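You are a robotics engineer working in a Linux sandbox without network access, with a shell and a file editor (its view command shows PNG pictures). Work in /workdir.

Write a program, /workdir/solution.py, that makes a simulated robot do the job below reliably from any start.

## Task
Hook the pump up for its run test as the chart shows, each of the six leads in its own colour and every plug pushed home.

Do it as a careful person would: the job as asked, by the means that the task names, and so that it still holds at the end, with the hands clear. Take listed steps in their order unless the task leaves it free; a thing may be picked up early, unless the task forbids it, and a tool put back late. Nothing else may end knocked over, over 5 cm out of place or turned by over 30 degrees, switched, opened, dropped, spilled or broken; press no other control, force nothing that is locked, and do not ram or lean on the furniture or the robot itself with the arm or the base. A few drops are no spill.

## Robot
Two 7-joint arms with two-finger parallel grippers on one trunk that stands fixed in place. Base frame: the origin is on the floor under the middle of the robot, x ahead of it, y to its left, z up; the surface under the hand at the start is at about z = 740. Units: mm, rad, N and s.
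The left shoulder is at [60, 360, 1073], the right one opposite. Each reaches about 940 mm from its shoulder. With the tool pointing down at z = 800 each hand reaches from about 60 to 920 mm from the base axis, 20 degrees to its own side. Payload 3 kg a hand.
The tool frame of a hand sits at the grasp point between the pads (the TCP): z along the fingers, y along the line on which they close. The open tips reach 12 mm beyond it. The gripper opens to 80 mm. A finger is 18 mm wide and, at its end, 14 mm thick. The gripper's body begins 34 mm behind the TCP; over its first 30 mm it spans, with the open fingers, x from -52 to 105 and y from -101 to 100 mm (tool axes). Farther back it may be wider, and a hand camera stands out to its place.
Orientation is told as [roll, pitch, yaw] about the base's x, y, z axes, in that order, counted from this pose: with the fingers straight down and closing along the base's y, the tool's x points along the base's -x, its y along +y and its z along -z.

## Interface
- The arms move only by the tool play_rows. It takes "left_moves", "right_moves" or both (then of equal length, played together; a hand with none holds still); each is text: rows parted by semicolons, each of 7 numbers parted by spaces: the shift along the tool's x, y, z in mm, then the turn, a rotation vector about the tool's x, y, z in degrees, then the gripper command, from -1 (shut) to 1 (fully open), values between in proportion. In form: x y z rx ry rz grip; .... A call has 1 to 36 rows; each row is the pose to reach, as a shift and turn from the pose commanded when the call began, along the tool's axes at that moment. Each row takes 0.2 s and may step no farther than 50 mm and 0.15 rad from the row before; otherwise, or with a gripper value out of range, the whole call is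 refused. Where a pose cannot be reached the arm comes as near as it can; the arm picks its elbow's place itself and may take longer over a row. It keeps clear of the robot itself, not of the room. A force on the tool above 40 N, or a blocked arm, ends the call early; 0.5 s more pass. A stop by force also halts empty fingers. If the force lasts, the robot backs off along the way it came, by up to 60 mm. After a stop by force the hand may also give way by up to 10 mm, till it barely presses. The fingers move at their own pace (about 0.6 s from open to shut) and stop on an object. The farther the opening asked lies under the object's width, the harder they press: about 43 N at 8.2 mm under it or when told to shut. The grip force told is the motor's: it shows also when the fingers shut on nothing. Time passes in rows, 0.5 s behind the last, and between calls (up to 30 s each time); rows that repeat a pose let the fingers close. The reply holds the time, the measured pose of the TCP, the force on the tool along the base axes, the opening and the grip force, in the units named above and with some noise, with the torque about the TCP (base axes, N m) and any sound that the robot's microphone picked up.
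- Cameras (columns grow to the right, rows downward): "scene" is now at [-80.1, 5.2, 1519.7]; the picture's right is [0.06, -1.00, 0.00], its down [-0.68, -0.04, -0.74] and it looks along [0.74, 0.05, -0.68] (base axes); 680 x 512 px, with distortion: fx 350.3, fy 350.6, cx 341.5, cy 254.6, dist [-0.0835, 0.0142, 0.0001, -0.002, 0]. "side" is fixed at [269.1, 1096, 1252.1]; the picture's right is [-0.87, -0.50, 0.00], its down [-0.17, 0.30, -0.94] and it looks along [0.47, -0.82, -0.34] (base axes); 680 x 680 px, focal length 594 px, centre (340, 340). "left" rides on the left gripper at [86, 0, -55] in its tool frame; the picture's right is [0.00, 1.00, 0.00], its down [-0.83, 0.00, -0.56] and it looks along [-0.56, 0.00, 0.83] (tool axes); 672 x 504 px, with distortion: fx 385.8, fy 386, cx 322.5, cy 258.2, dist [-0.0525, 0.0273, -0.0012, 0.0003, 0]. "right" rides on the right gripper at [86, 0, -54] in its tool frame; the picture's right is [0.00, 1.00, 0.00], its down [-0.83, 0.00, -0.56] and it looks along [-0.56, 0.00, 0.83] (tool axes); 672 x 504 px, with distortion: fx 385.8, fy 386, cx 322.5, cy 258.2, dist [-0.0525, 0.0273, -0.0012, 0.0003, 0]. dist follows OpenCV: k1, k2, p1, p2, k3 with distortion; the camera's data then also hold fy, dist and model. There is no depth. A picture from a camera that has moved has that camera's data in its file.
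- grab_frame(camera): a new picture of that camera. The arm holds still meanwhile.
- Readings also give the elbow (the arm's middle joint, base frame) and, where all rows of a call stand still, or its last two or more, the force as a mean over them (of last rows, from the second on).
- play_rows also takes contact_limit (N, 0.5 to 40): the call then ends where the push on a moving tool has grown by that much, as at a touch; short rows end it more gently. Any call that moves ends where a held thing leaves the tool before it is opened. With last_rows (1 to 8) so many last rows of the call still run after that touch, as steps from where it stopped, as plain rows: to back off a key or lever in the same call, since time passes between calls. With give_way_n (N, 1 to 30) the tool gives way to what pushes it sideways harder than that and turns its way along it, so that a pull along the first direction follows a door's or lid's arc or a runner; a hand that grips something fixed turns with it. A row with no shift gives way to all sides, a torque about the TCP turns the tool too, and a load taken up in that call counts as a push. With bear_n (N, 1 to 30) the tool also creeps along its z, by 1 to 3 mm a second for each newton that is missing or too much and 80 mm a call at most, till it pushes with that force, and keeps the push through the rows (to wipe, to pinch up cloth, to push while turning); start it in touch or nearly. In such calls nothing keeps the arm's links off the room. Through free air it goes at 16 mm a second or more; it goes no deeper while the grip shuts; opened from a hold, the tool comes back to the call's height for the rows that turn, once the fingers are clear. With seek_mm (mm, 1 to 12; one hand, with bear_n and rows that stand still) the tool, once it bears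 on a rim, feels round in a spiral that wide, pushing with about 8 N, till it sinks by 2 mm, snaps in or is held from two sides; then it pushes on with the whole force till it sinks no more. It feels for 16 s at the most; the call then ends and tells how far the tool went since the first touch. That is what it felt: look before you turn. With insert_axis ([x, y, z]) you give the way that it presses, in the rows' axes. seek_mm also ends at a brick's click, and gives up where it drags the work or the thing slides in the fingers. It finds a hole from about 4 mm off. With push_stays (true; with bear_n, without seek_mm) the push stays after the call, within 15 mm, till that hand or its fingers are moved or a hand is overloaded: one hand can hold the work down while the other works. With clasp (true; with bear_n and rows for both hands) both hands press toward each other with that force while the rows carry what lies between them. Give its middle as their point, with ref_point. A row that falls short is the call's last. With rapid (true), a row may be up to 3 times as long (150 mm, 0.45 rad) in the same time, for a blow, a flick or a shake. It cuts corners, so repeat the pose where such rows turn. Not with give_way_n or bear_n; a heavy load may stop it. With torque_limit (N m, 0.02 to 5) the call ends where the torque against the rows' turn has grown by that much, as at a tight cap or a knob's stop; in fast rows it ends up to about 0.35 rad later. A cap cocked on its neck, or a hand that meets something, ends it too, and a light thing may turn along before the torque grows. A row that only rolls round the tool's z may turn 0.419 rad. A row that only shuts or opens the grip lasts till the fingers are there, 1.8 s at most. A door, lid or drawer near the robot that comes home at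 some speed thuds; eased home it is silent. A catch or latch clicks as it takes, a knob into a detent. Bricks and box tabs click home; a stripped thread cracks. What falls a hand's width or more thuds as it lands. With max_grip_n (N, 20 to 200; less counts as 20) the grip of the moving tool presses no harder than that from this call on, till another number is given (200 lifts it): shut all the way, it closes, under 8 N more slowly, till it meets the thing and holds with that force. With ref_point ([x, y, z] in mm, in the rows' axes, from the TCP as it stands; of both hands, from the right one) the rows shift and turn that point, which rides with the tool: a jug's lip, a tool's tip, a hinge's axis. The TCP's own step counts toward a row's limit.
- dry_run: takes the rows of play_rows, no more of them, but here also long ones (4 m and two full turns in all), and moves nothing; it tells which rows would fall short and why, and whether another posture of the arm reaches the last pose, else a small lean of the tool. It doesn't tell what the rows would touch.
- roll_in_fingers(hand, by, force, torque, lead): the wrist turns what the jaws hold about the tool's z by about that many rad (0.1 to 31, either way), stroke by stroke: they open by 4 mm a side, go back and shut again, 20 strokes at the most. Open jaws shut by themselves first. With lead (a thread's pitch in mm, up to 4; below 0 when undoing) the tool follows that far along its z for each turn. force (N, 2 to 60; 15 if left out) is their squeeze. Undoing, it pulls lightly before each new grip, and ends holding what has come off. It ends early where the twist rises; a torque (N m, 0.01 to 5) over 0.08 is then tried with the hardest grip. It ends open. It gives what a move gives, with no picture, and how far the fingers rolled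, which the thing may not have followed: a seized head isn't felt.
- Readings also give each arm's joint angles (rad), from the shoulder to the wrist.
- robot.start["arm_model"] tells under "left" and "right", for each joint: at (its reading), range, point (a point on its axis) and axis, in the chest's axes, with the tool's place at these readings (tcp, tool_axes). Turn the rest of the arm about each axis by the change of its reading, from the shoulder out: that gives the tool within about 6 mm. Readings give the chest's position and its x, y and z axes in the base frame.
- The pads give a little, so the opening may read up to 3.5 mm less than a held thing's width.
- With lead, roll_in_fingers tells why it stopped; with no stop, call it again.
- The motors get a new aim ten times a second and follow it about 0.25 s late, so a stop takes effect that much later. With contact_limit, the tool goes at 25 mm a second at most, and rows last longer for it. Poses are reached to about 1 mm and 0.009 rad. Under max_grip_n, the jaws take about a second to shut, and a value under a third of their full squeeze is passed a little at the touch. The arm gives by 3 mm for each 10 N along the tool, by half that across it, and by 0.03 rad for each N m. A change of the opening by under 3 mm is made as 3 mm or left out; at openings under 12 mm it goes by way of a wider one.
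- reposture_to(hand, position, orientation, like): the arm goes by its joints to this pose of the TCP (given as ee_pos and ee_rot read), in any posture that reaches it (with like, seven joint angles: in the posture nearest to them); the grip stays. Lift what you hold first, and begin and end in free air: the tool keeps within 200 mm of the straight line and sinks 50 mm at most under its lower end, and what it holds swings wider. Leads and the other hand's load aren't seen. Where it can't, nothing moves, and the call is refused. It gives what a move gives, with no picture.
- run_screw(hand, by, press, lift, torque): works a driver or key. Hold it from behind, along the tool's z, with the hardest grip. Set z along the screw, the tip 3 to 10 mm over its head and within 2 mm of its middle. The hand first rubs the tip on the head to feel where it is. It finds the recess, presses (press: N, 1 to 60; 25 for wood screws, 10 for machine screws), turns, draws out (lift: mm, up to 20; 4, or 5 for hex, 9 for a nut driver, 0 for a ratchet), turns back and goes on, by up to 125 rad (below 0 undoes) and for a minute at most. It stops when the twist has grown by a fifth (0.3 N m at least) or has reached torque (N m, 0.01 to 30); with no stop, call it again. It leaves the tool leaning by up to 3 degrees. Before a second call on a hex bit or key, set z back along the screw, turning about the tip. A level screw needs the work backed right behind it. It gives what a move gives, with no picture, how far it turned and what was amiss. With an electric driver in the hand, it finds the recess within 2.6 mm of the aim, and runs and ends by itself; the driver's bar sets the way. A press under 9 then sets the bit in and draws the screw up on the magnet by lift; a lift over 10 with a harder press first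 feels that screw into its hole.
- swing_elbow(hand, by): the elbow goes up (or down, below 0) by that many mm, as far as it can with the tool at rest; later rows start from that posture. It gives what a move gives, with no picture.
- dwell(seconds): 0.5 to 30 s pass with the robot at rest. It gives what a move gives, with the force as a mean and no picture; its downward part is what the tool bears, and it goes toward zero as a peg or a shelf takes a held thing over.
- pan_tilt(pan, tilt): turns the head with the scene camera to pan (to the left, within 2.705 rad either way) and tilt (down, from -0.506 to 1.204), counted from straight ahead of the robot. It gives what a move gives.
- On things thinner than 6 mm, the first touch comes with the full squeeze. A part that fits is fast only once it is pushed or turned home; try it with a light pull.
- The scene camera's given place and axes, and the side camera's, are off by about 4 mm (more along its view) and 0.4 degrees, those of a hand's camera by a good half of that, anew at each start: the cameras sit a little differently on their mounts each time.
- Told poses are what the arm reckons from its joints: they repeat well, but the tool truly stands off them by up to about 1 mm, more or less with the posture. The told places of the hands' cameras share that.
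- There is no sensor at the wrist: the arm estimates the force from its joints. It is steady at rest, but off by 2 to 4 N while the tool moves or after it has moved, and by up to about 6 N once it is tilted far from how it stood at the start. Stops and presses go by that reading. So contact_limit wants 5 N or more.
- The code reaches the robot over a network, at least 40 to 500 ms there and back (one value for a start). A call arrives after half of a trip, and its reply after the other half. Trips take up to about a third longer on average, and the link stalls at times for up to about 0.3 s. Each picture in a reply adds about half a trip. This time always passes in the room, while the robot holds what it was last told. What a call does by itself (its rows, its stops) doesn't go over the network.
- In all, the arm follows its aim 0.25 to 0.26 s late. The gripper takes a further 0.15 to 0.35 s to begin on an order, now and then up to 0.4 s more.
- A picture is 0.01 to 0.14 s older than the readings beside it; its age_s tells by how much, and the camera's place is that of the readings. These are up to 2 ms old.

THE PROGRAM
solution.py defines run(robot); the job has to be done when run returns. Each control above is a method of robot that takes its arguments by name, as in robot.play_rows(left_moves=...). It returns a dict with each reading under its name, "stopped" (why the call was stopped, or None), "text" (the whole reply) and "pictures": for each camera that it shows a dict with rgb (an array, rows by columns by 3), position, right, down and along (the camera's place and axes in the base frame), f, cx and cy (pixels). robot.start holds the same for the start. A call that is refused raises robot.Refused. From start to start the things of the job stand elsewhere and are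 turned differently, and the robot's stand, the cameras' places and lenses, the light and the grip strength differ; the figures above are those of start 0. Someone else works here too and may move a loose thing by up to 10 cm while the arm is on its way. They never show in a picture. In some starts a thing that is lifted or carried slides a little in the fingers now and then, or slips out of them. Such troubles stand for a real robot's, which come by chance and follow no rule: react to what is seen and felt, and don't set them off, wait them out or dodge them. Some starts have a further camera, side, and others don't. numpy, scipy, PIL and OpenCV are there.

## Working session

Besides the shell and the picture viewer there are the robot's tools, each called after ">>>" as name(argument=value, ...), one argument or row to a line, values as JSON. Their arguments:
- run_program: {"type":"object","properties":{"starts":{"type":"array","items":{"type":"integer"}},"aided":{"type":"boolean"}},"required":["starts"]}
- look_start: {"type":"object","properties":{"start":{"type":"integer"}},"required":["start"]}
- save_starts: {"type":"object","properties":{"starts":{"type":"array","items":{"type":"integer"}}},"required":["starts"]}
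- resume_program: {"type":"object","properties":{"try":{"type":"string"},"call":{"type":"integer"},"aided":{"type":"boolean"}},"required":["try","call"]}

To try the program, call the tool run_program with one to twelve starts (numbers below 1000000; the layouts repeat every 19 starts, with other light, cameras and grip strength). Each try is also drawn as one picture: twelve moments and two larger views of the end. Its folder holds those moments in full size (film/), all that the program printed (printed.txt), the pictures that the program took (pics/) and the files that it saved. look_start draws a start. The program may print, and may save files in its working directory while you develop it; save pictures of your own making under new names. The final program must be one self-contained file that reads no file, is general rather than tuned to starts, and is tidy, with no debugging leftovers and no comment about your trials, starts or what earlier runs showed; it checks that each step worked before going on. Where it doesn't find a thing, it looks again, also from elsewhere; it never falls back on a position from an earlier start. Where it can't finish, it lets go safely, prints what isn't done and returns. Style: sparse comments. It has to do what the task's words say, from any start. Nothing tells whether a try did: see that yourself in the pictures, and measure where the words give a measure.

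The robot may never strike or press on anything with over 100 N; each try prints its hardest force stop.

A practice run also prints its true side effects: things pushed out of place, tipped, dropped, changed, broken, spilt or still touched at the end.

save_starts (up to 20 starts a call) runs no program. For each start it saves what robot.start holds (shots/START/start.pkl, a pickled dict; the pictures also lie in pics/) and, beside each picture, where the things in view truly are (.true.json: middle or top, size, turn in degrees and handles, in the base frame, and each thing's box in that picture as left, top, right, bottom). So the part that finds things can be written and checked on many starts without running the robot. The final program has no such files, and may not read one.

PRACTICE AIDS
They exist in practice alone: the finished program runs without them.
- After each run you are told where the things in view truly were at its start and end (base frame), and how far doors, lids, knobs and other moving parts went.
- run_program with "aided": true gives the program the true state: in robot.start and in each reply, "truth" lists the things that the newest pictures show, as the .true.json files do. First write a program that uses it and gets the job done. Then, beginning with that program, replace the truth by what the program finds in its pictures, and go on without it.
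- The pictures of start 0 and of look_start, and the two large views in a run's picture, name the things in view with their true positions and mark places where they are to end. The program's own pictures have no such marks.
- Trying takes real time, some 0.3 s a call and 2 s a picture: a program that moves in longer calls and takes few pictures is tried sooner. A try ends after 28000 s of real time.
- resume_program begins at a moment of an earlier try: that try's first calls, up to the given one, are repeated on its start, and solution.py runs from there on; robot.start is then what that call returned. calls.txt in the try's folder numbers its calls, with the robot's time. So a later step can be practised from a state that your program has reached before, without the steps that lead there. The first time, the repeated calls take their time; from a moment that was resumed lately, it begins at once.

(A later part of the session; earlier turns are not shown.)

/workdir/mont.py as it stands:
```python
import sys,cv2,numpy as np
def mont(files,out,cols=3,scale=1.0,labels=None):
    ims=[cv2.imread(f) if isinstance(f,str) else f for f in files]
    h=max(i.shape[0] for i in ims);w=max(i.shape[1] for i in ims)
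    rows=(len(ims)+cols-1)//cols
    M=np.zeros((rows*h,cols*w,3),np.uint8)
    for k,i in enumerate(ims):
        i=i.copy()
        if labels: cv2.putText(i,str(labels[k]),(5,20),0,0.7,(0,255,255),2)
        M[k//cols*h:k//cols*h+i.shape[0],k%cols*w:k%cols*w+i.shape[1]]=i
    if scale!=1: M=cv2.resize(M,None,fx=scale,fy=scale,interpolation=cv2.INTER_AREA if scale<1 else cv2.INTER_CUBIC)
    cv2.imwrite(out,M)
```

```bash
cd /workdir; cat dev.py build.sh; wc runs/009_*/log.txt; cat runs/009_start0/log.txt | cut -c1-200
```

```text
import glob,pickle,json,sys
exec(''.join(open(f).read() for f in sorted(glob.glob('/workdir/src/[a-y]_*.py'))))
from mont import mont
def note(*a): pass
def keep(*a,**k): return 0
_ARMS=[]
def mkview(d):
    v=View.__new__(View); v.__dict__.update(d); v.rgb=d['rgb'].astype(np.float32); v.tool=Pose(*d['tool']); v.features={}; return v
def load(f):
    d=pickle.load(open(f,'rb'))
    if 'views' in d: d['views']=[mkview(x) for x in d['views']]
    if 'rig' in d: d['rig']=Pose(*d['rig'])
    return d
def bgr(a): return np.ascontiguousarray(np.clip(a,0,255).astype(np.uint8)[...,::-1])
def upright(a): return np.ascontiguousarray(a[::-1,::-1])
def reframe(v,rig):
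    v.eye=rig.local(v.eye); v.axes=v.axes@rig.R; v.tool=rig.inverse().then(v.tool); return v
PAL={'red':(0,0,255),'blue':(255,80,0),'green':(0,200,0),'yellow':(0,230,230),'white':(255,255,255),'black':(0,0,0)}
def draw_survey(sv,plugs=(),extra=None):
    im=np.full((*MAP_SHAPE,3),120.)
    im[~sv.seen]=(90,60,90)
    for c,s in sv.scores.items(): im=im*(1-s[...,None])+s[...,None]*np.array(PAL[c])
    im=im.astype(np.uint8)
    def px(p): return tuple(int(round(v)) for v in (p[:2]-MAP_FROM)[::-1])
    for p in plugs:
        cv2.polylines(im,[np.array([px(q) for q in p.pose.at([(-16,10,0),(16,10,0),(34,0,0),(16,-10,0),(-16,-10,0)])])],True,(255,0,255))
    if extra: extra(im,px)
    return upright(im)
class FakeRobot:
    def __init__(s,start): s.start=start
def start_views(i):
    st=pickle.load(open(f'/workdir/shots/{i}/start.pkl','rb')); arms=Arms(FakeRobot(st))
    for a in arms: a.calibrate(st)
    vs=[a.look(st) for a in arms]; rig=find_rig(vs,740); rig,_=fit_rig(vs,rig,SOCKETS,vec(5,5,1,.01,.01,.5),(8,4,2))
    return [reframe(v,rig) for v in vs],rig
def overlay(v,items,zoom=4,size=(110,90),centre=None,gain=1.0):
    "items: list of (pose,outline)"
    c=v.project(items[0][0].p if centre is None else centre)
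    im=cv2.resize(bgr(cv2.getRectSubPix(v.rgb,size,(float(c[0]),float(c[1])))*gain),None,fx=zoom,fy=zoom,interpolation=cv2.INTER_CUBIC)
    o=(np.array(size)*zoom-1)/2
    for k,(pose,outline) in enumerate(items):
        e=outline(v,pose)
        for m in v.project(pose.at((e.start+e.end)/2)):
            cv2.circle(im,tuple(int(round(t)) for t in (m-c)*zoom+o),1,((255,0,255),(255,255,0),(0,255,255))[k%3],-1)
    return upright(im)
def ypr(R):
    r=Rotation.from_matrix(R).as_euler('xyz',degrees=True); return np.array([r[2],-r[1],r[0]]).round(1)
def unplain(x):
    if isinstance(x,tuple) and x[0]=='View': return mkview(x[1])
    if isinstance(x,tuple) and x[0]=='Pose': return Pose(*x[1])
    if isinstance(x,list): return [unplain(y) for y in x]
    if isinstance(x,dict): return {k:unplain(y) for k,y in x.items()}
    return x
def kept(run,n):
    return unplain(pickle.load(open(glob.glob(f'/workdir/runs/{run}/{n:03d}_*.pkl')[0],'rb')))
#!/bin/sh
# build.sh dev [extra.py] | final
cd /workdir
if [ "$1" = final ]; then
  cat src/[a-y]_*.py | grep -v '#dev$' > solution.py
else
  cat src/[a-y]_*.py src/z_dev.py $2 > solution.py
fi
python3 -m py_compile solution.py
   350   3877  22717 runs/009_start0/log.txt
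  2111  94563 465233 runs/009_start18/log.txt
  1020  23398 121035 runs/009_start4/log.txt
   451   5739  32941 runs/009_start5/log.txt
  3932 127577 641926 total
[6s c6] rig [785.1, 1.1, 739.7][0.2, 0.0, -0.0] edge -244.00 [array([-1.97180206,  1.64986749,  4.1511573 ]), array([ 1.9962508 , -0.2188573 , -3.14183032])] 1
[10s c9] survey 2 12 loose 0 in
[10s c10] RELAY red left [-31.3, 204.4, 6.0][88.5, 0.0, 0.0] to [-120.0, 360.0, 6.0][93.4, -0.0, 0.0] EndGrip(turn=-90, pitch=30, offset=4)
[16s c12] close 3 [-31.9, 204.3, 6.9][88.5, -0.4, 1.3] 0.96 [-0.2, 0.6, 0.9]
[23s c15] took EndGrip(turn=-90, pitch=30, offset=4) rest -1.47 gap 26.80 F [1.1, 1.6, 4.9]
[37s c24] survey 4 12 loose 0 in
[37s c25] RELAY red right [-65.2, -185.1, 6.0][-89.3, 0.0, 0.0] to [-156.0, -240.0, 6.0][-93.2, -0.0, 0.0] EndGrip(turn=90, pitch=30, offset=4)
[42s c27] close 5 [-65.8, -185.2, 7.1][-89.5, -0.2, -0.7] 1.00 [0.1, -0.6, 1.1]
[50s c30] took EndGrip(turn=90, pitch=30, offset=4) rest -0.92 gap 26.90 F [-1.1, -0.4, 3.9]
[63s c39] survey 6 12 loose 0 in
[63s c40] RELAY blue right [-15.1, -226.5, 6.0][-86.8, 0.0, 0.0] to [-216.0, -204.0, 6.0][-104.0, -0.0, 0.0] EndGrip(turn=90, pitch=34, offset=-3)
[68s c42] close 7 [-17.5, -226.5, 8.1][-85.2, -0.9, 0.6] 0.94 [-0.0, -2.4, 2.1]
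[76s c45] took EndGrip(turn=90, pitch=34, offset=-3) rest -1.25 gap 26.80 F [-0.7, 0.1, 3.2]
[90s c54] survey 8 12 loose 0 in
[90s c55] RELAY blue left [-53.5, 315.2, 6.0][87.5, -0.0, 0.0] to [-120.0, 396.0, 6.0][83.0, -0.0, 0.0] EndGrip(turn=-90, pitch=30, offset=4)
[96s c57] close 9 [-53.9, 314.1, 7.0][87.8, -0.4, 1.1] 0.98 [-1.1, 0.4, 1.0]
[103s c60] took EndGrip(turn=-90, pitch=30, offset=4) rest -1.29 gap 26.90 F [3.2, -1.0, 3.9]
[116s c69] survey 10 12 loose 0 in
[116s c70] PLUG IN yellow tester AUX left [-212.3, 242.1, 6.0][93.3, -0.0, 0.0] SideGrip(pitch=33, back=11)
[124s c72] close 11 [-213.3, 241.8, 7.1][93.2, -0.0, 0.3] 0.98 [-0.2, 1.0, 1.1]
[130s c75] took SideGrip(pitch=33, back=11) rest 0.42 gap 12.30 F [1.8, 0.5, 0.2]
[135s c77] mouth [-0.0, -0.5, 0.2] 1.00 F [0.1, 0.8, -0.4]
[135s c77] held 12 [-87.9, 209.7, 50.3][0.0, 1.0, -0.2] 0.71 gap 12.30 TRUTH [-84.3, 210.2, 50.3] yaw -89.0 tilt 90 [784.0, 796.0]
[139s c80] held 13 [-39.0, 265.8, 43.1][-0.3, 0.5, 0.4] 0.78 gap 12.30 TRUTH [-35.1, 266.0, 42.3] yaw -89.0 tilt 89 [776.0, 788.0]
[141s c81] tip [-3.3, 0.9, -0.8] allowed 18.28 pitch 31.68
[144s c82] push 10.50 9 -> 9.71 F 3.60 snap False
[146s c83] push 20.50 30 -> 16.21 F 11.50 snap True
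[151s c86] DONE tester AUX True
[154s c89]   seen tester AUX 16.37 0.80 empty 0.75
[154s c89] survey 14 11 loose 1 in
[154s c90] PLUG IN yellow capacitor C1 right [-182.9, -217.2, 6.0][-89.5, -0.0, -0.0] SideGrip(pitch=29, back=8)
[160s c92] close 15 [-183.5, -216.7, 7.2][-89.5, 0.0, 0.1] 1.00 [-0.4, -0.6, 1.2]
[167s c95] took SideGrip(pitch=29, back=8) rest 0.61 gap 12.50 F [-1.0, 0.3, -0.2]
[167s c96]    STOP stopped in row 6 (right hand): the held thing left the tool; the commanded pose is now the measured one
[167s c96]    heard: thud
[169s c96] SETBACK stopped in row 6 (right hand): the held thing left the tool; the commanded pose is now the measured one
[177s c101]   seen tester AUX 16.36 0.80 empty 0.69
[177s c101] survey 16 11 loose 1 in
[177s c102] PLUG IN yellow capacitor C1 right [-183.0, -203.7, 6.0][-98.5, 0.0, -0.0] SideGrip(pitch=29, back=8)
[184s c104] close 17 [-183.5, -203.4, 7.7][-99.0, -2.5, 0.7] 0.98 [-0.2, -0.5, 1.7]
[190s c107] took SideGrip(pitch=29, back=8) rest 0.41 gap 12.50 F [-0.1, 0.8, 0.8]
[195s c109] mouth [0.0, 0.0, 0.9] 1.00 F [0.4, -0.3, 0.8]
[195s c109] held 18 [-91.0, -38.3, 49.3][-0.7, -2.2, -0.7] 0.78 gap 12.50 TRUTH [-87.2, -38.8, 48.3] yaw -90.0 tilt 88 [781.0, 795.0]
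[199s c112] held 19 [-38.5, 19.1, 42.7][-0.5, 0.4, -0.5] 0.74 gap 12.50 TRUTH [-34.0, 18.0, 42.3] yaw -90.0 tilt 90 [776.0, 788.0]
[201s c113] tip [-2.6, -0.9, -0.1] allowed 22.64 pitch 31.23
[204s c114] push 10.50 9 -> 8.67 F 7.91 snap False
[206s c115] push 20.50 30 -> 14.98 F 16.61 snap True
[211s c118] DONE capacitor C1 True
[213s c121]   seen tester AUX 16.23 0.80 empty 0.75
[213s c121]   seen capacitor C1 15.47 0.82 empty 0.81
[213s c121] survey 20 10 loose 2 in
[213s c122] PLUG IN blue pump U2 right [-207.2, -142.7, 6.0][-110.0, 0.0, -0.0] SideGrip(pitch=29, back=8)
[221s c124] close 21 [-207.5, -142.4, 7.6][-109.8, -0.1, 0.3] 1.00 [-0.2, -0.4, 1.6]
[227s c127] took SideGrip(pitch=29, back=8) rest 0.61 gap 12.30 F [-0.3, 0.2, 1.2]
[232s c129] mouth [0.0, 0.2, 1.3] 1.00 F [0.3, 1.3, 0.8]
[232s c129] held 22 [-92.8, -208.8, 49.7][-0.7, 0.2, 0.5] 0.78 gap 12.50 TRUTH [-87.9, -209.8, 48.3] yaw -91.0 tilt 90 [782.0, 794.0]
[236s c132] held 23 [-38.8, -151.6, 43.3][0.1, 0.3, -0.3] 0.84 gap 12.50 TRUTH [-33.6, -152.0, 42.3] yaw -89.0 tilt 90 [776.0, 788.0]
[238s c133] tip [-3.2, 0.0, 0.3] allowed 21.77 pitch 28.82
[241s c134] push 10.50 9 -> 8.04 F -0.10 snap False
[244s c135] push 20.50 30 -> 13.87 F 18.61 snap True
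[249s c138] DONE pump U2 True
[252s c141]   seen tester AUX 16.39 0.80 empty 0.69
[252s c141]   seen capacitor C1 15.54 0.82 empty 0.81
[252s c141]   seen pump U2 15.96 0.81 empty 0.88
[252s c141] survey 24 9 loose 3 in
[252s c142] RELAY blue left [-142.0, 280.9, 6.0][85.0, -0.0, -0.0] to [-210.0, 276.0, 6.0][106.4, -0.0, 0.0] EndGrip(turn=-90, pitch=30, offset=4)
[258s c144] close 25 [-142.8, 279.9, 7.2][84.5, -0.3, 0.8] 0.99 [-1.1, 0.7, 1.2]
[265s c147] took EndGrip(turn=-90, pitch=30, offset=4) rest -1.80 gap 26.90 F [0.9, 1.7, 1.0]
[279s c156]   seen tester AUX 16.39 0.80 empty 0.69
[279s c156]   seen capacitor C1 15.72 0.82 empty 0.81
[279s c156]   seen pump U2 16.18 0.77 empty 0.75
[279s c156] survey 26 9 loose 3 in
[279s c157] PLUG IN blue tester N left [-209.1, 277.2, 6.0][108.0, -0.0, 0.0] SideGrip(pitch=33, back=11)
[286s c159] close 27 [-209.9, 276.0, 7.1][108.1, -0.4, -0.2] 1.00 [-0.8, 1.2, 1.1]
[293s c162] took SideGrip(pitch=33, back=11) rest 0.12 gap 12.20 F [0.4, 0.7, 1.6]
[298s c164] mouth [-0.0, -0.9, 0.2] 1.00 F [2.5, 0.1, -0.1]
[298s c164] held 28 [-88.8, 208.7, 49.5][-0.8, -1.5, 1.1] 0.67 gap 12.20 TRUTH [-84.3, 209.2, 49.3] yaw -90.0 tilt 91 [783.0, 796.0]
[302s c167] held 29 [-37.8, 150.8, 43.0][0.2, 0.5, 0.6] 0.71 gap 12.20 TRUTH [-33.5, 151.0, 43.3] yaw -89.0 tilt 92 [776.0, 790.0]
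[304s c168] tip [-3.6, -0.3, 0.5] allowed 22.15 pitch 34.49
[307s c169] push 10.50 9 -> 9.05 F 4.69 snap False
[309s c170] push 20.50 30 -> 15.59 F 15.09 snap True
[314s c173] DONE tester N True
[318s c176]   seen tester AUX 16.23 0.80 empty 0.69
[318s c176]   seen capacitor C1 15.56 0.82 empty 0.81
[318s c176]   seen pump U2 16.10 0.81 empty 0.88
[318s c176]   seen tester N 15.83 0.81 empty 0.75
[318s c176] survey 30 8 loose 4 in
[318s c177] RELAY black left [-93.3, 285.3, 6.0][61.5, -0.0, -0.0] to [-204.0, 288.0, 6.0][98.3, -0.0, 0.0] EndGrip(turn=-90, pitch=30, offset=4)
[324s c179] close 31 [-93.0, 284.4, 6.9][61.3, 0.0, 0.2] 0.90 [-0.7, -0.7, 0.9]
[331s c182] took EndGrip(turn=-90, pitch=30, offset=4) rest -0.49 gap 27.00 F [2.9, 3.0, 2.2]
[346s c191]   seen tester AUX 16.20 0.80 empty 0.75
[346s c191]   seen capacitor C1 15.51 0.82 empty 0.81
[346s c191]   seen pump U2 16.09 0.81 empty 0.75
[346s c191]   seen tester N 15.86 0.81 empty 0.81
[346s c191] survey 32 8 loose 4 in
[346s c192] PLUG IN black pump Z2 right [-115.3, -236.7, 6.0][-104.7, -0.0, -0.0] SideGrip(pitch=29, back=8)
[353s c194] close 33 [-116.2, -236.9, 6.8][-104.7, -0.2, 0.1] 1.00 [0.4, -0.8, 0.8]
[359s c197] took SideGrip(pitch=29, back=8) rest 1.91 gap 12.30 F [0.5, 1.2, 0.8]
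[364s c199] mouth [0.0, -0.4, 0.7] 1.00 F [-0.0, -0.2, 1.0]
[364s c199] held 34 [-91.0, -171.2, 47.2][-0.9, -0.5, -0.2] 0.74 gap 12.30 
[368s c202] held 35 [-37.7, -229.2, 41.9][0.5, -1.5, -9.0] 0.58 gap 12.00 
[370s c203] tip [-2.6, -0.1, -0.6] allowed 23.64 pitch 30.71
[372s c204] push 10.50 9 -> 0.09 F -0.89 snap False
[374s c206] held 36 [-38.1, -228.7, 44.2][0.1, 14.5, 27.9] 0.78 gap 10.70 
[390s c214] SETBACK the plug sat badly in the fingers
[397s c218]   seen tester AUX 16.21 0.80 empty 0.69
[397s c218]   seen capacitor C1 15.61 0.82 empty 0.88
[397s c218]   seen pump U2 15.95 0.77 empty 0.88
[397s c218]   seen tester N 15.86 0.81 empty 0.75
[397s c218] survey 37 8 loose 4 in
[397s c219] PLUG IN red tester L left [-120.1, 296.6, 6.0][81.3, -0.0, -0.0] SideGrip(pitch=33, back=11)
[404s c221] close 38 [-120.7, 296.1, 6.9][81.2, -0.0, 0.3] 0.98 [-0.5, 0.5, 0.9]
[411s c224] took SideGrip(pitch=33, back=11) rest 0.12 gap 12.30 F [1.7, 1.2, 0.5]
[415s c226] mouth [0.0, -0.4, 0.4] 1.00 F [0.8, 1.1, 1.5]
[415s c226] held 39 [-89.3, 133.7, 49.6][1.2, 0.8, 0.3] 0.88 gap 12.30 TRUTH [-84.6, 133.2, 49.3] yaw -89.0 tilt 90 [783.0, 795.0]
[420s c229] held 40 [-38.4, 189.1, 41.6][0.4, -0.9, -0.5] 0.69 gap 12.30 TRUTH [-34.4, 189.0, 41.3] yaw -90.0 tilt 89 [775.0, 787.0]
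[422s c230] tip [-3.1, 0.2, -0.3] allowed 19.96 pitch 33.05
[425s c231] push 10.50 9 -> 9.29 F 4.51 snap False
[427s c232] push 20.50 30 -> 15.03 F 15.30 snap True
[433s c235] DONE tester L True
[436s c238]   seen tester AUX 16.34 0.80 empty 0.81
[436s c238]   seen capacitor C1 15.67 0.82 empty 0.81
[436s c238]   seen pump U2 16.09 0.81 empty 0.88
[436s c238]   seen tester N 15.94 0.81 empty 0.75
[436s c238]   seen tester L 15.59 0.80 empty 0.75
[436s c238] survey 41 7 loose 5 in
[436s c239] PLUG IN red pump U1 right [-160.8, -239.0, 6.0][-96.5, -0.0, -0.0] SideGrip(pitch=29, back=8)
[443s c241] close 42 [-161.3, -239.2, 7.1][-96.7, -0.0, 0.5] 0.98 [0.3, -0.5, 1.1]
[450s c244] took SideGrip(pitch=29, back=8) rest 0.51 gap 12.30 F [-0.5, -0.9, 0.9]
[454s c246] mouth [0.0, 0.1, 1.1] 1.00 F [0.9, -1.0, 1.1]
[454s c246] held 43 [-92.0, -171.4, 49.3][-1.4, 0.1, 1.4] 0.81 gap 12.30 TRUTH [-87.7, -171.8, 48.3] yaw -91.0 tilt 90 [779.0, 797.0]
[458s c249] held 44 [-38.2, -114.7, 43.5][-0.3, 0.3, 0.4] 0.81 gap 12.30 TRUTH [-33.5, -115.0, 42.3] yaw -90.0 tilt 90 [773.0, 791.0]
[460s c250] tip [-2.8, 0.6, 0.2] allowed 20.99 pitch 28.99
[464s c251] push 10.50 9 -> 8.15 F 0.10 snap False
[466s c252] push 20.50 30 -> 14.48 F 19.72 snap True
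[472s c255] DONE pump U1 True
[474s c258]   seen tester AUX 16.33 0.80 empty 0.81
[474s c258]   seen capacitor C1 15.77 0.82 empty 0.75
[474s c258]   seen pump U2 16.09 0.77 empty 0.75
[474s c258]   seen tester N 16.01 0.81 empty 0.75
[474s c258]   seen tester L 15.81 0.80 empty 0.81
[474s c258]   seen pump U1 16.21 0.81 empty 0.81
[474s c258] survey 45 6 loose 6 in
[474s c259] PLUG IN green pump PE right [-173.3, -161.4, 6.0][-95.3, 0.0, -0.0] SideGrip(pitch=29, back=8)
[482s c261] close 46 [-174.0, -161.4, 7.0][-95.1, -0.1, 0.5] 1.00 [0.1, -0.7, 1.0]
[490s c265] took SideGrip(pitch=29, back=8) rest 3.91 gap 12.30 F [2.7, 2.0, 3.4]
[494s c267] mouth [-0.0, -0.7, 0.7] 1.00 F [-0.0, -0.3, 0.1]
[494s c267] held 47 [-91.6, -209.4, 45.8][-0.1, 0.3, -0.1] 0.81 gap 12.20 TRUTH [-86.9, -209.8, 45.3] yaw -90.0 tilt 90 [779.0, 791.0]
[499s c270] held 48 [-38.7, -266.6, 42.5][0.3, -0.2, -0.2] 0.84 gap 12.20 TRUTH [-34.1, -267.0, 41.3] yaw -89.0 tilt 89 [775.0, 787.0]
[501s c271] tip [-3.2, -0.5, -0.4] allowed 21.94 pitch 28.82
[504s c272] push 10.50 9 -> 8.05 F -0.80 snap False
[506s c273] push 20.50 30 -> 13.49 F 21.30 snap True
[512s c276] DONE pump PE True
[515s c279]   seen tester AUX 16.29 0.80 empty 0.75
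[515s c279]   seen capacitor C1 15.71 0.82 empty 0.81
[515s c279]   seen pump U2 16.31 0.77 empty 0.75
[515s c279]   seen tester N 15.98 0.81 empty 0.81
[515s c279]   seen tester L 15.73 0.80 empty 0.81
[515s c279]   seen pump U1 16.30 0.77 empty 0.81
[515s c279]   seen pump PE 15.39 0.80 empty 0.69
[515s c279] survey 49 5 loose 7 in
[515s c280] PLUG IN green tester PE left [-151.5, 215.4, 6.0][85.5, 0.0, 0.0] SideGrip(pitch=33, back=11)
[522s c282] close 50 [-152.6, 215.5, 7.0][85.4, 0.0, 0.3] 1.00 [-0.0, 1.1, 1.0]
[528s c285] took SideGrip(pitch=33, back=11) rest 0.42 gap 12.30 F [1.0, 1.3, 3.0]
[532s c287] mouth [-0.0, -0.9, 0.3] 1.00 F [1.1, 3.4, 2.3]
[532s c287] held 51 [-88.6, 171.4, 49.1][-0.8, 0.3, 1.7] 0.73 gap 12.30 TRUTH [-84.4, 172.2, 48.3] yaw -89.0 tilt 90 [782.0, 795.0]
[537s c290] held 52 [-37.8, 113.0, 42.2][0.8, -2.0, 1.6] 0.67 gap 12.30 TRUTH [-33.6, 113.0, 42.3] yaw -89.0 tilt 90 [776.0, 788.0]
[538s c291] tip [-3.3, -0.1, 0.2] allowed 21.68 pitch 34.61
[541s c292] push 10.50 9 -> 8.96 F 5.81 snap False
[544s c293] push 20.50 30 -> 14.00 F 18.40 snap True
[549s c296] DONE tester PE True
[552s c299]   seen tester AUX 16.26 0.80 empty 0.69
[552s c299]   seen capacitor C1 15.59 0.82 empty 0.75
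[552s c299]   seen pump U2 16.01 0.81 empty 0.81
[552s c299]   seen tester N 15.92 0.81 empty 0.69
[552s c299]   seen tester L 15.72 0.80 empty 0.75
[552s c299]   seen pump U1 16.16 0.77 empty 0.81
[552s c299]   seen pump PE 15.48 0.77 empty 0.81
[552s c299]   seen tester PE 14.34 0.78 empty 0.75
[552s c299] survey 53 4 loose 8 in
[552s c300] PLUG IN black tester COM left [-192.8, 259.7, 6.0][103.1, -0.0, -0.0] SideGrip(pitch=33, back=11)
[560s c302] close 54 [-193.8, 259.8, 6.8][103.1, 0.7, 0.0] 0.95 [0.4, 1.0, 0.8]
[567s c305] took SideGrip(pitch=33, back=11) rest 0.32 gap 12.30 F [0.0, 2.4, 0.2]
[571s c307] mouth [-0.0, -0.6, 0.2] 1.00 F [0.8, 1.6, 0.9]
[571s c307] held 55 [-90.5, 171.0, 49.4][-1.1, 1.0, -0.1] 0.72 gap 12.30 
[575s c310] held 56 [-38.4, 227.4, 43.5][0.9, 5.2, -0.2] 0.65 gap 12.30 
[577s c311] tip [-3.4, -0.3, -0.0] allowed 10.79 pitch 26.81
[579s c312] push 10.50 9 -> 0.30 F 0.60 snap False
[580s c314] held 57 [-37.5, 228.3, 45.1][-0.3, 6.2, -0.8] 0.61 gap 12.30 
[595s c321] SETBACK the plug sat badly in the fingers
[602s c325]   seen tester AUX 16.24 0.80 empty 0.69
[602s c325]   seen capacitor C1 15.39 0.82 empty 0.81
[602s c325]   seen pump U2 16.20 0.77 empty 0.81
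[602s c325]   seen tester N 15.75 0.81 empty 0.75
[602s c325]   seen tester L 15.42 0.80 empty 0.69
[602s c325]   seen pump U1 16.18 0.77 empty 0.75
[602s c325]   seen pump PE 15.51 0.80 empty 0.75
[602s c325]   seen tester PE 14.30 0.79 empty 0.81
[602s c325] survey 58 4 loose 8 in
[602s c326] RELAY black right [-113.2, -243.8, 6.0][-108.6, -0.0, -0.0] to [-162.0, -276.0, 6.0][-87.6, -0.0, 0.0] EndGrip(turn=90, pitch=30, offset=4)
[608s c328] close 59 [-113.7, -243.2, 6.9][-107.2, -1.0, -0.5] 0.91 [-0.5, -0.7, 0.9]
[615s c331] took EndGrip(turn=90, pitch=30, offset=4) rest -0.30 gap 26.90 F [-1.0, 0.5, 3.9]
[629s c340]   seen tester AUX 16.19 0.80 empty 0.75
[629s c340]   seen capacitor C1 15.43 0.82 empty 0.81
[629s c340]   seen pump U2 16.56 0.77 empty 0.75
[629s c340]   seen tester N 15.80 0.80 empty 0.75
[629s c340]   seen tester L 15.41 0.77 empty 0.75
[629s c340]   seen pump U1 16.37 0.81 empty 0.81
[629s c340]   seen pump PE 15.71 0.80 empty 0.88
[629s c340]   seen tester PE 14.36 0.79 empty 0.81
[629s c340] survey 60 4 loose 8 in
[629s c341] PLUG IN black tester COM left [-191.0, 251.9, 6.0][97.7, -0.0, 0.0] SideGrip(pitch=33, back=11)
[637s c343] close 61 [-191.8, 252.1, 6.7][97.8, 0.8, -0.2] 0.95 [0.4, 0.7, 0.7]
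[644s c346] took SideGrip(pitch=33, back=11) rest 0.32 gap 12.30 F [1.3, 1.9, 2.4]
[648s c348] mouth [-0.0, -0.3, 0.3] 1.00 F [0.1, 2.2, 1.3]
[648s c348] held 62 [-89.1, 171.6, 49.0][-0.2, -0.1, -0.0] 0.76 gap 12.30 
[652s c351] held 63 [-38.7, 227.5, 42.4][0.0, -0.5, 0.3] 0.65 gap 12.30 
[654s c352] tip [-3.4, 0.2, -0.0] allowed 19.67 pitch 33.63
[657s c353] push 10.50 9 -> 9.25 F 7.11 snap False
[659s c354] push 20.50 30 -> 15.11 F 15.51 snap True
[664s c357] DONE tester COM True
[667s c360]   seen tester AUX 16.20 0.80 empty 0.69
[667s c360]   seen capacitor C1 15.63 0.82 empty 0.88
[667s c360]   seen pump U2 16.45 0.74 empty 0.69
[667s c360]   seen tester N 16.00 0.80 empty 0.69
[667s c360]   seen tester L 15.80 0.77 empty 0.75
[667s c360]   seen pump U1 16.32 0.81 empty 0.75
[667s c360]   seen pump PE 15.73 0.80 empty 0.75
[667s c360]   seen tester PE 14.53 0.79 empty 0.81
[667s c360]   seen tester COM 17.55 0.56 empty 0.75
[667s c360] survey 64 3 loose 9 in
[667s c361] PLUG IN black pump Z2 right [-162.5, -245.2, 6.0][-116.8, -0.0, -0.0] SideGrip(pitch=29, back=8)
[675s c363] close 65 [-163.2, -245.4, 6.5][-116.5, -0.1, 0.1] 1.00 [0.5, -0.5, 0.5]
[682s c366] took SideGrip(pitch=29, back=8) rest 0.61 gap 12.50 F [0.3, 0.3, 2.8]
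[687s c368] mouth [0.0, -0.4, 0.7] 1.00 F [-0.6, 0.2, 0.8]
[687s c368] held 66 [-91.6, -171.3, 47.2][-0.2, -6.5, 0.4] 0.73 gap 12.50 
[691s c371] held 67 [-36.8, -229.0, 42.7][0.0, -1.0, 0.3] 0.79 gap 12.50 
[693s c372] tip [-3.3, -0.1, -0.7] allowed 24.96 pitch 36.21
[695s c373] push 10.50 9 -> 1.41 F 0.70 snap False
[696s c375] held 68 [-38.0, -228.7, 43.0][0.4, 0.2, -0.1] 0.75 gap 12.50 
[698s c376] tip [-2.7, 0.2, 0.1] allowed 25.52 pitch 35.81
[700s c377] push 10.50 9 -> 1.92 F -0.11 snap False
[702s c379] held 69 [-37.7, -228.9, 40.9][-0.1, 0.4, -0.1] 0.77 gap 12.30 
[704s c380] tip [-2.7, 0.2, -0.1] allowed 25.85 pitch 35.41
[706s c381] push 10.50 9 -> 3.74 F -0.40 snap False
[709s c382] wiggle 9 -> 9.62 F 7.40 snap False
[711s c383] push 20.50 30 -> 12.87 F 23.61 snap False
[714s c384] wiggle 22 -> 17.07 F 21.60 snap False
[715s c385] push 23.50 34 -> 17.07 F 21.00 snap False
[723s c390] push 20.50 30 -> 15.39 F 15.60 snap False
[726s c391] wiggle 22 -> 17.89 F 22.19 snap True
[732s c394] DONE pump Z2 True
[735s c397]   seen tester AUX 16.20 0.80 empty 0.75
[735s c397]   seen capacitor C1 15.61 0.82 empty 0.75
[735s c397]   seen pump U2 16.12 0.74 empty 0.88
[735s c397]   seen tester N 15.96 0.81 empty 0.81
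[735s c397]   seen tester L 15.55 0.80 empty 0.69
[735s c397]   seen pump U1 16.18 0.78 empty 0.75
[735s c397]   seen pump PE 15.50 0.80 empty 0.75
[735s c397]   seen tester PE 14.64 0.79 empty 0.81
[735s c397]   seen tester COM 17.48 0.56 empty 0.81
[735s c397]   seen pump Z2 17.05 0.70 empty 0.81
[735s c397] survey 70 2 loose 10 in
[735s c398] RELAY white left [-35.7, 393.6, 6.0][82.1, -0.0, 0.0] to [-114.0, 396.0, 6.0][90.5, -0.0, 0.0] EndGrip(turn=-90, pitch=30, offset=4)
[741s c400] close 71 [-36.1, 392.2, 7.2][81.7, -0.6, 0.8] 0.99 [-1.5, 0.3, 1.2]
[747s c403] took EndGrip(turn=-90, pitch=30, offset=4) rest -1.46 gap 26.80 F [-0.4, 0.2, 5.7]
[762s c412]   seen tester AUX 16.38 0.80 empty 0.69
[762s c412]   seen capacitor C1 15.75 0.82 empty 0.81
[762s c412]   seen pump U2 16.30 0.77 empty 0.88
[762s c412]   seen tester N 16.09 0.81 empty 0.75
[762s c412]   seen tester L 15.70 0.77 empty 0.62
[762s c412]   seen pump U1 16.26 0.75 empty 0.88
[762s c412]   seen pump PE 15.71 0.80 empty 0.75
[762s c412]   seen tester PE 14.83 0.79 empty 0.75
[762s c412]   seen tester COM 16.47 0.62 empty 0.75
[762s c412]   seen pump Z2 17.18 0.67 empty 0.81
[768s c415] survey 72 1 loose 10 in
[768s c417] FETCH white left pinch [-96.1, 266.0, 13.9][123.0, -15.0, 180.0] tail 380.00 traced 279.58 to [-192.0, -120.0, 6.0][-97.1, -0.0, 0.0]
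[781s c421] pinched 2.90
[806s c429]   seen tester AUX 16.55 0.80 empty 0.62
[806s c429]   seen capacitor C1 15.67 0.82 empty 0.81
[806s c429]   seen pump U2 16.46 0.77 empty 0.94
[806s c429]   seen tester N 16.09 0.81 empty 0.69
[806s c429]   seen tester L 15.76 0.77 empty 0.75
[806s c429]   seen pump U1 16.46 0.78 empty 0.81
[806s c429]   seen pump PE 15.88 0.80 empty 0.81
[806s c429]   seen tester PE 14.75 0.78 empty 0.81
[806s c429]   seen tester COM 17.55 0.56 empty 0.75
[806s c429]   seen pump Z2 16.98 0.70 empty 0.88
[806s c429] survey 73 2 loose 10 in
[806s c430] PLUG IN white pump Z1 right [-174.8, -78.0, 6.0][29.3, -0.0, 0.0] SideGrip(pitch=29, back=8)
[813s c432] close 74 [-176.7, -79.1, 8.6][28.4, 0.7, -0.2] 1.00 [-2.2, -0.1, 2.6]
[820s c435] took SideGrip(pitch=29, back=8) rest 0.91 gap 12.30 F [1.2, -0.0, 2.9]
[822s c437] mouth [-0.0, -0.1, 0.7] 1.00 F [0.5, -0.1, 1.6]
[822s c437] held 75 [-92.4, -132.8, 49.7][0.1, 1.3, -0.4] 0.70 gap 12.30 TRUTH [-86.6, -133.8, 49.3] yaw 88.0 tilt 91 [779.0, 798.0]
[826s c440] held 76 [-38.9, -190.5, 43.7][0.1, 0.4, 0.1] 0.71 gap 12.30 TRUTH [-32.8, -191.0, 42.3] yaw 90.0 tilt 90 [773.0, 791.0]
[828s c441] tip [-2.7, 0.2, -0.1] allowed 22.02 pitch 27.62
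[832s c442] push 10.50 9 -> 8.40 F 0.41 snap False
[834s c443] push 20.50 30 -> 12.51 F 25.22 snap True
[839s c446] DONE pump Z1 True
[842s c449]   seen tester AUX 16.27 0.80 empty 0.69
[842s c449]   seen capacitor C1 15.56 0.82 empty 0.81
[842s c449]   seen pump U2 16.30 0.78 empty 0.75
[842s c449]   seen tester N 15.97 0.81 empty 0.75
[842s c449]   seen tester L 15.55 0.80 empty 0.75
[842s c449]   seen pump U1 16.29 0.81 empty 0.88
[842s c449]   seen pump PE 15.73 0.77 empty 0.81
[842s c449]   seen tester PE 14.63 0.79 empty 0.75
[842s c449]   seen tester COM 17.50 0.56 empty 0.81
[842s c449]   seen pump Z2 17.39 0.63 empty 0.81
[842s c449]   seen pump Z1 15.80 0.77 empty 0.62
[842s c449] survey 77 1 loose 11 in
[842s c450] PLUG IN white capacitor C2 left [-198.1, 210.1, 6.0][16.8, 0.0, -0.0] SideGrip(pitch=29, back=8)
[849s c452] close 78 [-199.5, 209.8, 8.4][16.9, 3.6, -0.5] 1.00 [-1.5, 0.1, 2.4]
[856s c455] took SideGrip(pitch=29, back=8) rest 0.11 gap 12.30 F [1.5, 1.9, 0.4]
[860s c457] mouth [-0.0, -0.9, 0.2] 1.00 F [1.2, 2.5, -0.3]
[860s c457] held 79 [-93.9, 36.4, 51.0][0.0, 4.0, 0.3] 0.66 gap 12.30 TRUTH [-86.9, 36.2, 51.3] yaw 98.0 tilt 94 [780.0, 802.0]
[864s c460] held 80 [-39.0, -21.2, 43.1][-0.2, 0.1, 0.1] 0.68 gap 12.30 TRUTH [-32.1, -21.0, 42.3] yaw 91.0 tilt 91 [773.0, 791.0]
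[866s c461] tip [-3.5, -1.4, -0.6] allowed 19.24 pitch 25.21
[869s c462] push 10.50 9 -> 8.09 F 6.50 snap False
[871s c463] push 20.50 30 -> 12.31 F 30.17 snap True
[876s c466] DONE capacitor C2 True
[879s c469]   seen tester AUX 16.27 0.80 empty 0.69
[879s c469]   seen capacitor C1 15.59 0.82 empty 0.81
[879s c469]   seen pump U2 16.59 0.81 empty 0.88
[879s c469]   seen tester N 15.90 0.81 empty 0.69
[879s c469]   seen tester L 15.61 0.77 empty 0.69
[879s c469]   seen pump U1 16.44 0.75 empty 0.88
[879s c469]   seen pump PE 15.85 0.77 empty 0.75
[879s c469]   seen tester PE 14.60 0.79 empty 0.75
[879s c469]   seen tester COM 17.53 0.56 empty 0.75
[879s c469]   seen pump Z2 17.12 0.67 empty 0.81
[879s c469]   seen pump Z1 16.14 0.77 empty 0.62
[879s c469]   seen capacitor C2 16.34 0.78 empty 0.81
[879s c469] survey 81 0 loose 12 in
[884s c472] inspect 82 [-0.5, -0.6, 0.5][-0.1, 0.0, 0.0] 1.00
[884s c472]    tester COM 16.26 0.57 True
[884s c472]    tester N 16.12 0.78 True
[884s c472]    tester L 15.64 0.78 True
[884s c472]    tester PE 14.90 0.81 True
[884s c472]    tester AUX 16.10 0.83 True
[890s c476] inspect 83 [-0.4, -0.6, -0.0][-0.0, 0.0, 0.0] 1.00
[890s c476]    capacitor C2 15.96 0.84 True
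[890s c476]    capacitor C1 16.06 0.80 True
[895s c480] inspect 84 [0.0, -0.3, 0.6][-0.2, -0.0, 0.0] 1.00
[895s c480]    pump Z1 16.06 0.75 True
[895s c480]    pump PE 16.13 0.80 True
[895s c480]    pump U1 16.05 0.78 True
[895s c480]    pump Z2 16.08 0.49 True
[895s c480]    pump U2 16.29 0.79 True
```

```bash
cd /workdir; grep -v '  seen \|] push \|] mouth \|] tip \|] held ' runs/009_start5/log.txt | cut -c1-220 | head -130
```

```text
[6s c6] rig [785.9, -2.6, 739.3][-0.2, 0.0, -0.0] edge -243.00 [array([-0.25412917, -0.12302837, -1.89199103]), array([-1.53867829,  0.77067755, -0.72939894])] 1
[10s c9] survey 2 12 loose 0 in
[10s c10] RELAY white right [-74.2, -259.6, 6.0][-91.7, -0.0, 0.0] to [-143.0, -180.0, 6.0][-100.2, -0.0, 0.0] EndGrip(turn=90, pitch=30, offset=4)
[15s c12] close 3 [-74.6, -257.3, 7.3][-92.3, 0.0, -0.8] 1.00 [-2.3, -0.5, 1.3]
[21s c15] took EndGrip(turn=90, pitch=30, offset=4) rest -0.71 gap 26.90 F [-0.8, 1.1, 4.9]
[34s c24] survey 4 12 loose 0 in
[34s c25] RELAY black right [-46.8, -248.8, 6.0][-97.1, -0.0, 0.0] to [-149.0, -108.0, 6.0][-95.4, -0.0, 0.0] EndGrip(turn=90, pitch=30, offset=4)
[40s c27] close 5 [-47.2, -247.2, 6.7][-94.4, -1.5, -0.8] 0.88 [-1.5, -0.5, 0.7]
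[47s c30] took EndGrip(turn=90, pitch=30, offset=4) rest 0.38 gap 26.90 F [-0.0, 0.2, 1.5]
[61s c39] survey 6 12 loose 0 in
[61s c40] RELAY white left [-35.6, 290.1, 6.0][87.3, -0.0, 0.0] to [-161.0, 324.0, 6.0][91.4, -0.0, 0.0] EndGrip(turn=-90, pitch=30, offset=4)
[67s c42] close 7 [-36.2, 290.6, 8.4][87.3, -0.6, 1.0] 0.95 [0.5, 0.6, 2.4]
[74s c45] took EndGrip(turn=-90, pitch=30, offset=4) rest -1.59 gap 26.90 F [0.5, -1.0, 4.9]
[87s c54] survey 8 12 loose 0 in
[87s c55] RELAY blue right [-24.6, -120.9, 6.0][-87.1, 0.0, 0.0] to [-149.0, -48.0, 6.0][-101.5, -0.0, 0.0] EndGrip(turn=90, pitch=30, offset=4)
[92s c57] close 9 [-25.6, -119.5, 7.6][-87.4, -0.7, -1.4] 1.00 [-1.4, -0.9, 1.6]
[99s c60] took EndGrip(turn=90, pitch=30, offset=4) rest -1.37 gap 26.90 F [-0.6, 0.4, 5.1]
[113s c69] survey 10 12 loose 0 in
[113s c70] RELAY red left [-9.3, 200.0, 6.0][82.4, 0.0, 0.0] to [-161.0, 120.0, 6.0][103.4, -0.0, 0.0] EndGrip(turn=-90, pitch=38, offset=-5)
[119s c72] close 11 [-9.8, 200.2, 8.0][82.7, -1.1, -1.5] 0.88 [0.2, 0.6, 2.0]
[128s c76] took EndGrip(turn=-90, pitch=38, offset=-5) rest 2.53 gap 0.00 F [1.6, 1.1, 4.2]
[128s c76] SETBACK the fingers didn't close on the plug
[135s c81] survey 12 12 loose 0 in
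[135s c82] RELAY red left [-9.2, 198.7, 6.0][82.9, -0.0, -0.0] to [-161.0, 120.0, 6.0][103.4, -0.0, 0.0] EndGrip(turn=-90, pitch=38, offset=-5)
[140s c84] close 13 [-9.5, 199.5, 7.9][83.7, -0.9, -1.2] 0.84 [0.8, 0.5, 1.9]
[148s c88] took EndGrip(turn=-90, pitch=38, offset=-5) rest 3.53 gap 0.00 F [-0.5, 0.5, 2.6]
[148s c88] SETBACK the fingers didn't close on the plug
[154s c93] survey 14 12 loose 0 in
[154s c94] RELAY red left [-9.4, 199.1, 6.0][82.6, -0.0, 0.0] to [-161.0, 120.0, 6.0][103.4, -0.0, 0.0] EndGrip(turn=-90, pitch=38, offset=-5)
[160s c96] close 15 [-10.2, 199.8, 8.4][83.1, -0.9, -1.8] 0.82 [0.6, 0.9, 2.4]
[169s c100] took EndGrip(turn=-90, pitch=38, offset=-5) rest 2.51 gap 0.00 F [0.9, -0.7, 2.3]
[169s c100] SETBACK the fingers didn't close on the plug
[175s c105] survey 16 12 loose 0 in
[175s c106] RELAY red left [-9.4, 199.3, 6.0][82.8, 0.0, 0.0] to [-161.0, 120.0, 6.0][103.4, -0.0, 0.0] EndGrip(turn=-90, pitch=38, offset=-5)
[181s c108] close 17 [-9.7, 199.8, 7.9][82.9, -1.1, -1.8] 0.86 [0.5, 0.4, 1.9]
[190s c112] took EndGrip(turn=-90, pitch=38, offset=-5) rest 3.05 gap 0.00 F [-0.6, 0.8, 5.8]
[190s c112] SETBACK the fingers didn't close on the plug
[196s c117] survey 18 12 loose 0 in
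[196s c118]    dry: right hand would fall short: row 1, 2, 3, 4 (row 1: joint 2, 7 at its end (1 is at the shoulder); short by 16.0 mm and 0.262 rad; another posture of t
[196s c119]    dry: left hand would fall short: row 6 (row 6: the arm is stretched; short by 54.0 mm and 0.0 rad; no clear posture reaches the last pose from here)
[196s c120]    dry: right hand would fall short: row 1, 2, 3, 4 (row 1: joint 2, 7 at its end (1 is at the shoulder); short by 24.0 mm and 0.314 rad; another posture of t
[196s c121]    dry: left hand would fall short: row 6 (row 6: the arm is stretched; short by 13.0 mm and 0.0 rad; no clear posture reaches the last pose from here)
[196s c122] RELAY red left [-9.4, 199.2, 6.0][82.7, 0.0, 0.0] to [-161.0, 120.0, 6.0][103.4, -0.0, 0.0] EndGrip(turn=-90, pitch=38, offset=-5)
[204s c124] close 19 [-8.8, 200.1, 7.8][83.3, -1.1, -1.2] 0.78 [0.9, -0.6, 1.8]
[212s c128] took EndGrip(turn=-90, pitch=38, offset=-5) rest 2.97 gap 26.90 F [-2.8, 1.5, 3.4]
[228s c138] survey 20 12 loose 0 in
[228s c139]    dry: right hand would fall short: row 1, 2, 3, 4 (row 1: joint 2, 7 at its end (1 is at the shoulder); short by 14.0 mm and 0.227 rad; another posture of t
[228s c140]    dry: left hand would fall short: row 6 (row 6: the arm is stretched; short by 55.0 mm and 0.0 rad; no clear posture reaches the last pose from here)
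[228s c141]    dry: right hand would fall short: row 1, 2, 3, 4 (row 1: joint 2, 7 at its end (1 is at the shoulder); short by 26.0 mm and 0.314 rad; another posture of t
[228s c142]    dry: left hand would fall short: row 6 (row 6: the arm is stretched; short by 13.0 mm and 0.0 rad; no clear posture reaches the last pose from here)
[228s c143] PLUG IN blue tester N left [-25.3, 428.1, 6.0][90.7, -0.0, -0.0] SideGrip(pitch=33, back=11)
[235s c145] close 21 [-25.8, 428.0, 8.1][90.6, -0.4, 0.2] 0.86 [-0.0, 0.5, 2.1]
[235s c146]    STOP stopped in row 3 (left hand): the arm was blocked; the commanded pose is now the measured one
[238s c146] SETBACK stopped in row 3 (left hand): the arm was blocked; the commanded pose is now the measured one
[243s c150] survey 22 12 loose 0 in
[243s c151]    dry: right hand would fall short: row 1, 2, 3, 4 (row 1: joint 2, 7 at its end (1 is at the shoulder); short by 6.0 mm and 0.087 rad; another posture of th
[243s c152]    dry: left hand would fall short: row 6 (row 6: the arm is stretched; short by 55.0 mm and 0.0 rad; no clear posture reaches the last pose from here)
[243s c153]    dry: right hand would fall short: row 1, 2, 3, 4 (row 1: joint 2, 7 at its end (1 is at the shoulder); short by 26.0 mm and 0.314 rad; another posture of t
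[243s c154]    dry: left hand would fall short: row 6 (row 6: the arm is stretched; short by 13.0 mm and 0.0 rad; no clear posture reaches the last pose from here)
[243s c155] RELAY black left [-101.7, 297.2, 6.0][97.2, 0.0, -0.0] to [-119.0, 408.0, 6.0][88.2, -0.0, 0.0] EndGrip(turn=-90, pitch=30, offset=4)
[250s c157] close 23 [-102.0, 297.6, 8.0][98.8, 0.8, 0.7] 0.94 [0.4, 0.2, 2.0]
[257s c160] took EndGrip(turn=-90, pitch=30, offset=4) rest -0.42 gap 26.90 F [0.7, -0.9, 1.3]
[270s c169] survey 24 12 loose 0 in
[270s c170] PLUG IN black pump Z2 right [-149.1, -110.7, 6.0][-89.8, -0.0, -0.0] SideGrip(pitch=29, back=8)
[276s c172] close 25 [-150.1, -111.2, 7.8][-89.7, -3.6, 2.3] 0.97 [0.5, -1.0, 1.8]
[282s c175] took SideGrip(pitch=29, back=8) rest 0.74 gap 12.60 F [-0.3, -0.7, 1.8]
[300s c184] wiggle 22 -> 16.95 F 20.60 snap True
[305s c187] DONE pump Z2 True
[308s c190] survey 28 11 loose 1 in
[308s c191] PLUG IN black tester COM left [-113.6, 269.8, 6.0][83.8, 0.0, -0.0] SideGrip(pitch=33, back=11)
[314s c193] close 29 [-114.5, 271.7, 7.5][83.6, 0.2, 0.0] 0.82 [1.7, 1.1, 1.5]
[321s c196] took SideGrip(pitch=33, back=11) rest 1.36 gap 12.60 F [1.8, -1.3, 0.7]
[340s c207] DONE tester COM True
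[344s c210] survey 32 10 loose 2 in
[344s c211]    dry: right hand would fall short: row 1, 2, 3, 4 (row 1: joint 2, 7 at its end (1 is at the shoulder); short by 12.0 mm and 0.14 rad; another posture of th
[344s c212]    dry: left hand would fall short: row 6 (row 6: the arm is stretched; short by 9.0 mm and 0.0 rad; no clear posture reaches the last pose from here)
[344s c213] PLUG IN white pump Z1 right [-154.3, -194.1, 6.0][-105.6, -0.0, 0.0] SideGrip(pitch=29, back=8)
[352s c215] close 33 [-154.9, -192.7, 8.2][-105.5, 0.2, 7.5] 1.00 [-1.2, -1.0, 2.2]
[358s c218] took SideGrip(pitch=29, back=8) rest 0.94 gap 12.60 F [-1.4, 0.1, 3.0]
[378s c229] DONE pump Z1 True
[381s c232] survey 36 9 loose 3 in
[381s c233] PLUG IN white capacitor C2 left [-154.1, 301.7, 6.0][95.6, -0.0, 0.0] SideGrip(pitch=29, back=8)
[388s c235] close 37 [-155.0, 302.5, 8.0][95.3, -0.8, 0.5] 0.80 [0.8, 0.8, 2.0]
[394s c238] took SideGrip(pitch=29, back=8) rest 1.26 gap 12.60 F [-0.9, -1.7, 0.7]
[418s c252] DONE capacitor C2 True
[420s c255] survey 41 8 loose 4 in
[420s c256]    dry: right hand would fall short: row 1, 2, 3, 4 (row 1: joint 2, 7 at its end (1 is at the shoulder); short by 14.0 mm and 0.157 rad; another posture of t
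[420s c257]    dry: left hand would fall short: row 6 (row 6: the arm is stretched; short by 12.0 mm and 0.0 rad; no clear posture reaches the last pose from here)
[420s c258] PLUG IN blue tester N left [-25.3, 428.3, 6.0][90.4, -0.0, -0.0] SideGrip(pitch=33, back=11)
[428s c260] close 42 [-25.5, 428.9, 8.0][90.6, 0.0, 0.0] 0.88 [0.5, 0.3, 2.0]
[428s c261]    STOP stopped in row 3 (left hand): the arm was blocked; the commanded pose is now the measured one
[431s c261] SETBACK stopped in row 3 (left hand): the arm was blocked; the commanded pose is now the measured one
[437s c265] survey 43 8 loose 4 in
[437s c266]    dry: right hand would fall short: row 1, 2, 3, 4 (row 1: joint 2, 7 at its end (1 is at the shoulder); short by 14.0 mm and 0.157 rad; another posture of t
[437s c267]    dry: left hand would fall short: row 6 (row 6: the arm is stretched; short by 10.0 mm and 0.0 rad; no clear posture reaches the last pose from here)
[437s c268] RELAY red right [-17.4, -350.3, 6.0][-90.3, -0.0, -0.0] to [-119.0, -396.0, 6.0][-86.8, -0.0, 0.0] EndGrip(turn=90, pitch=30, offset=4)
[443s c270] close 44 [-18.1, -347.5, 7.1][-90.5, 0.0, -1.2] 1.00 [-2.8, -0.7, 1.1]
[450s c273] took EndGrip(turn=90, pitch=30, offset=4) rest -0.20 gap 26.90 F [1.1, 1.7, 1.0]
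[463s c282] survey 45 8 loose 4 in
[463s c283]    dry: right hand would fall short: row 1, 2, 3, 4 (row 1: joint 2, 7 at its end (1 is at the shoulder); short by 13.0 mm and 0.157 rad; another posture of t
[463s c284]    dry: left hand would fall short: row 6 (row 6: the arm is stretched; short by 10.0 mm and 0.0 rad; no clear posture reaches the last pose from here)
[463s c285]    dry: left hand would fall short: row 2, 3 (row 2: joint 2, 7 at its end (1 is at the shoulder); short by 71.0 mm and 0.017 rad; another posture of the arm 
[463s c286]    dry: right hand would fall short: row 6 (row 6: the arm is stretched; short by 19.0 mm and 0.0 rad; no clear posture reaches the last pose from here)
[463s c287] PLUG IN red pump U1 right [-119.2, -399.5, 6.0][-86.6, 0.0, 0.0] SideGrip(pitch=29, back=8)
[471s c289] close 46 [-119.3, -396.4, 7.7][-86.7, 0.0, 0.1] 1.00 [-3.2, 0.0, 1.7]
[477s c292] took SideGrip(pitch=29, back=8) rest 0.93 gap 12.60 F [-0.1, -0.5, 2.0]
[498s c303] DONE pump U1 True
[500s c306] survey 49 7 loose 5 in
[500s c307]    dry: left hand would fall short: row 1, 2, 3, 4 (row 1: joint 2, 7 at its end (1 is at the shoulder); short by 4.0 mm and 0.052 rad; another posture of the
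[500s c308]    dry: right hand would fall short: row 6 (row 6: the arm is stretched; short by 21.0 mm and 0.0 rad; no clear posture reaches the last pose from here)
[500s c309] RELAY red left [-168.5, 111.5, 6.0][130.0, 0.0, -0.0] to [-167.0, 324.0, 6.0][102.2, -0.0, 0.0] EndGrip(turn=-90, pitch=30, offset=4)
[507s c311] close 50 [-169.7, 112.7, 8.0][129.2, -0.5, 1.0] 1.00 [1.7, 0.2, 2.0]
[514s c314] took EndGrip(turn=-90, pitch=30, offset=4) rest -0.96 gap 26.90 F [0.1, -0.7, 1.4]
[529s c323] survey 51 7 loose 5 in
[529s c324] PLUG IN red tester L left [-163.9, 324.4, 6.0][102.6, -0.0, -0.0] SideGrip(pitch=33, back=11)
[536s c326] close 52 [-165.2, 326.4, 7.7][102.5, -0.2, -0.3] 0.82 [2.2, 0.8, 1.7]
[543s c329] took SideGrip(pitch=33, back=11) rest 1.06 gap 12.60 F [0.6, -1.9, -0.6]
[563s c340] DONE tester L True
[566s c343] survey 55 6 loose 6 in
[566s c344]    dry: right hand would fall short: row 1, 2, 3, 4 (row 1: joint 2, 7 at its end (1 is at the shoulder); short by 13.0 mm and 0.157 rad; another posture of t
[566s c345]    dry: left hand would fall short: row 6 (row 6: the arm is stretched; short by 8.0 mm and 0.0 rad; no clear posture reaches the last pose from here)
[566s c346] PLUG IN yellow capacitor C1 right [-197.6, -355.9, 6.0][-88.9, 0.0, -0.0] SideGrip(pitch=29, back=8)
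[573s c348] close 56 [-197.3, -353.0, 7.7][-88.8, -0.0, -0.0] 1.00 [-2.8, 0.3, 1.7]
[579s c351] took SideGrip(pitch=29, back=8) rest 0.84 gap 12.60 F [-0.2, -0.0, 2.4]
[595s c359] wiggle 9 -> 8.28 F 7.99 snap False
[602s c363] DONE capacitor C1 True
[606s c366] survey 59 5 loose 7 in
[606s c367] RELAY yellow left [-219.9, 189.7, 6.0][96.5, -0.0, 0.0] to [-191.0, 444.0, 6.0][104.7, -0.0, 0.0] EndGrip(turn=-90, pitch=30, offset=4)
[613s c369] close 60 [-220.6, 190.8, 7.8][96.3, -0.2, 0.6] 0.90 [1.2, 0.6, 1.8]
[620s c372] took EndGrip(turn=-90, pitch=30, offset=4) rest -0.44 gap 26.90 F [0.8, 0.7, 1.3]
```

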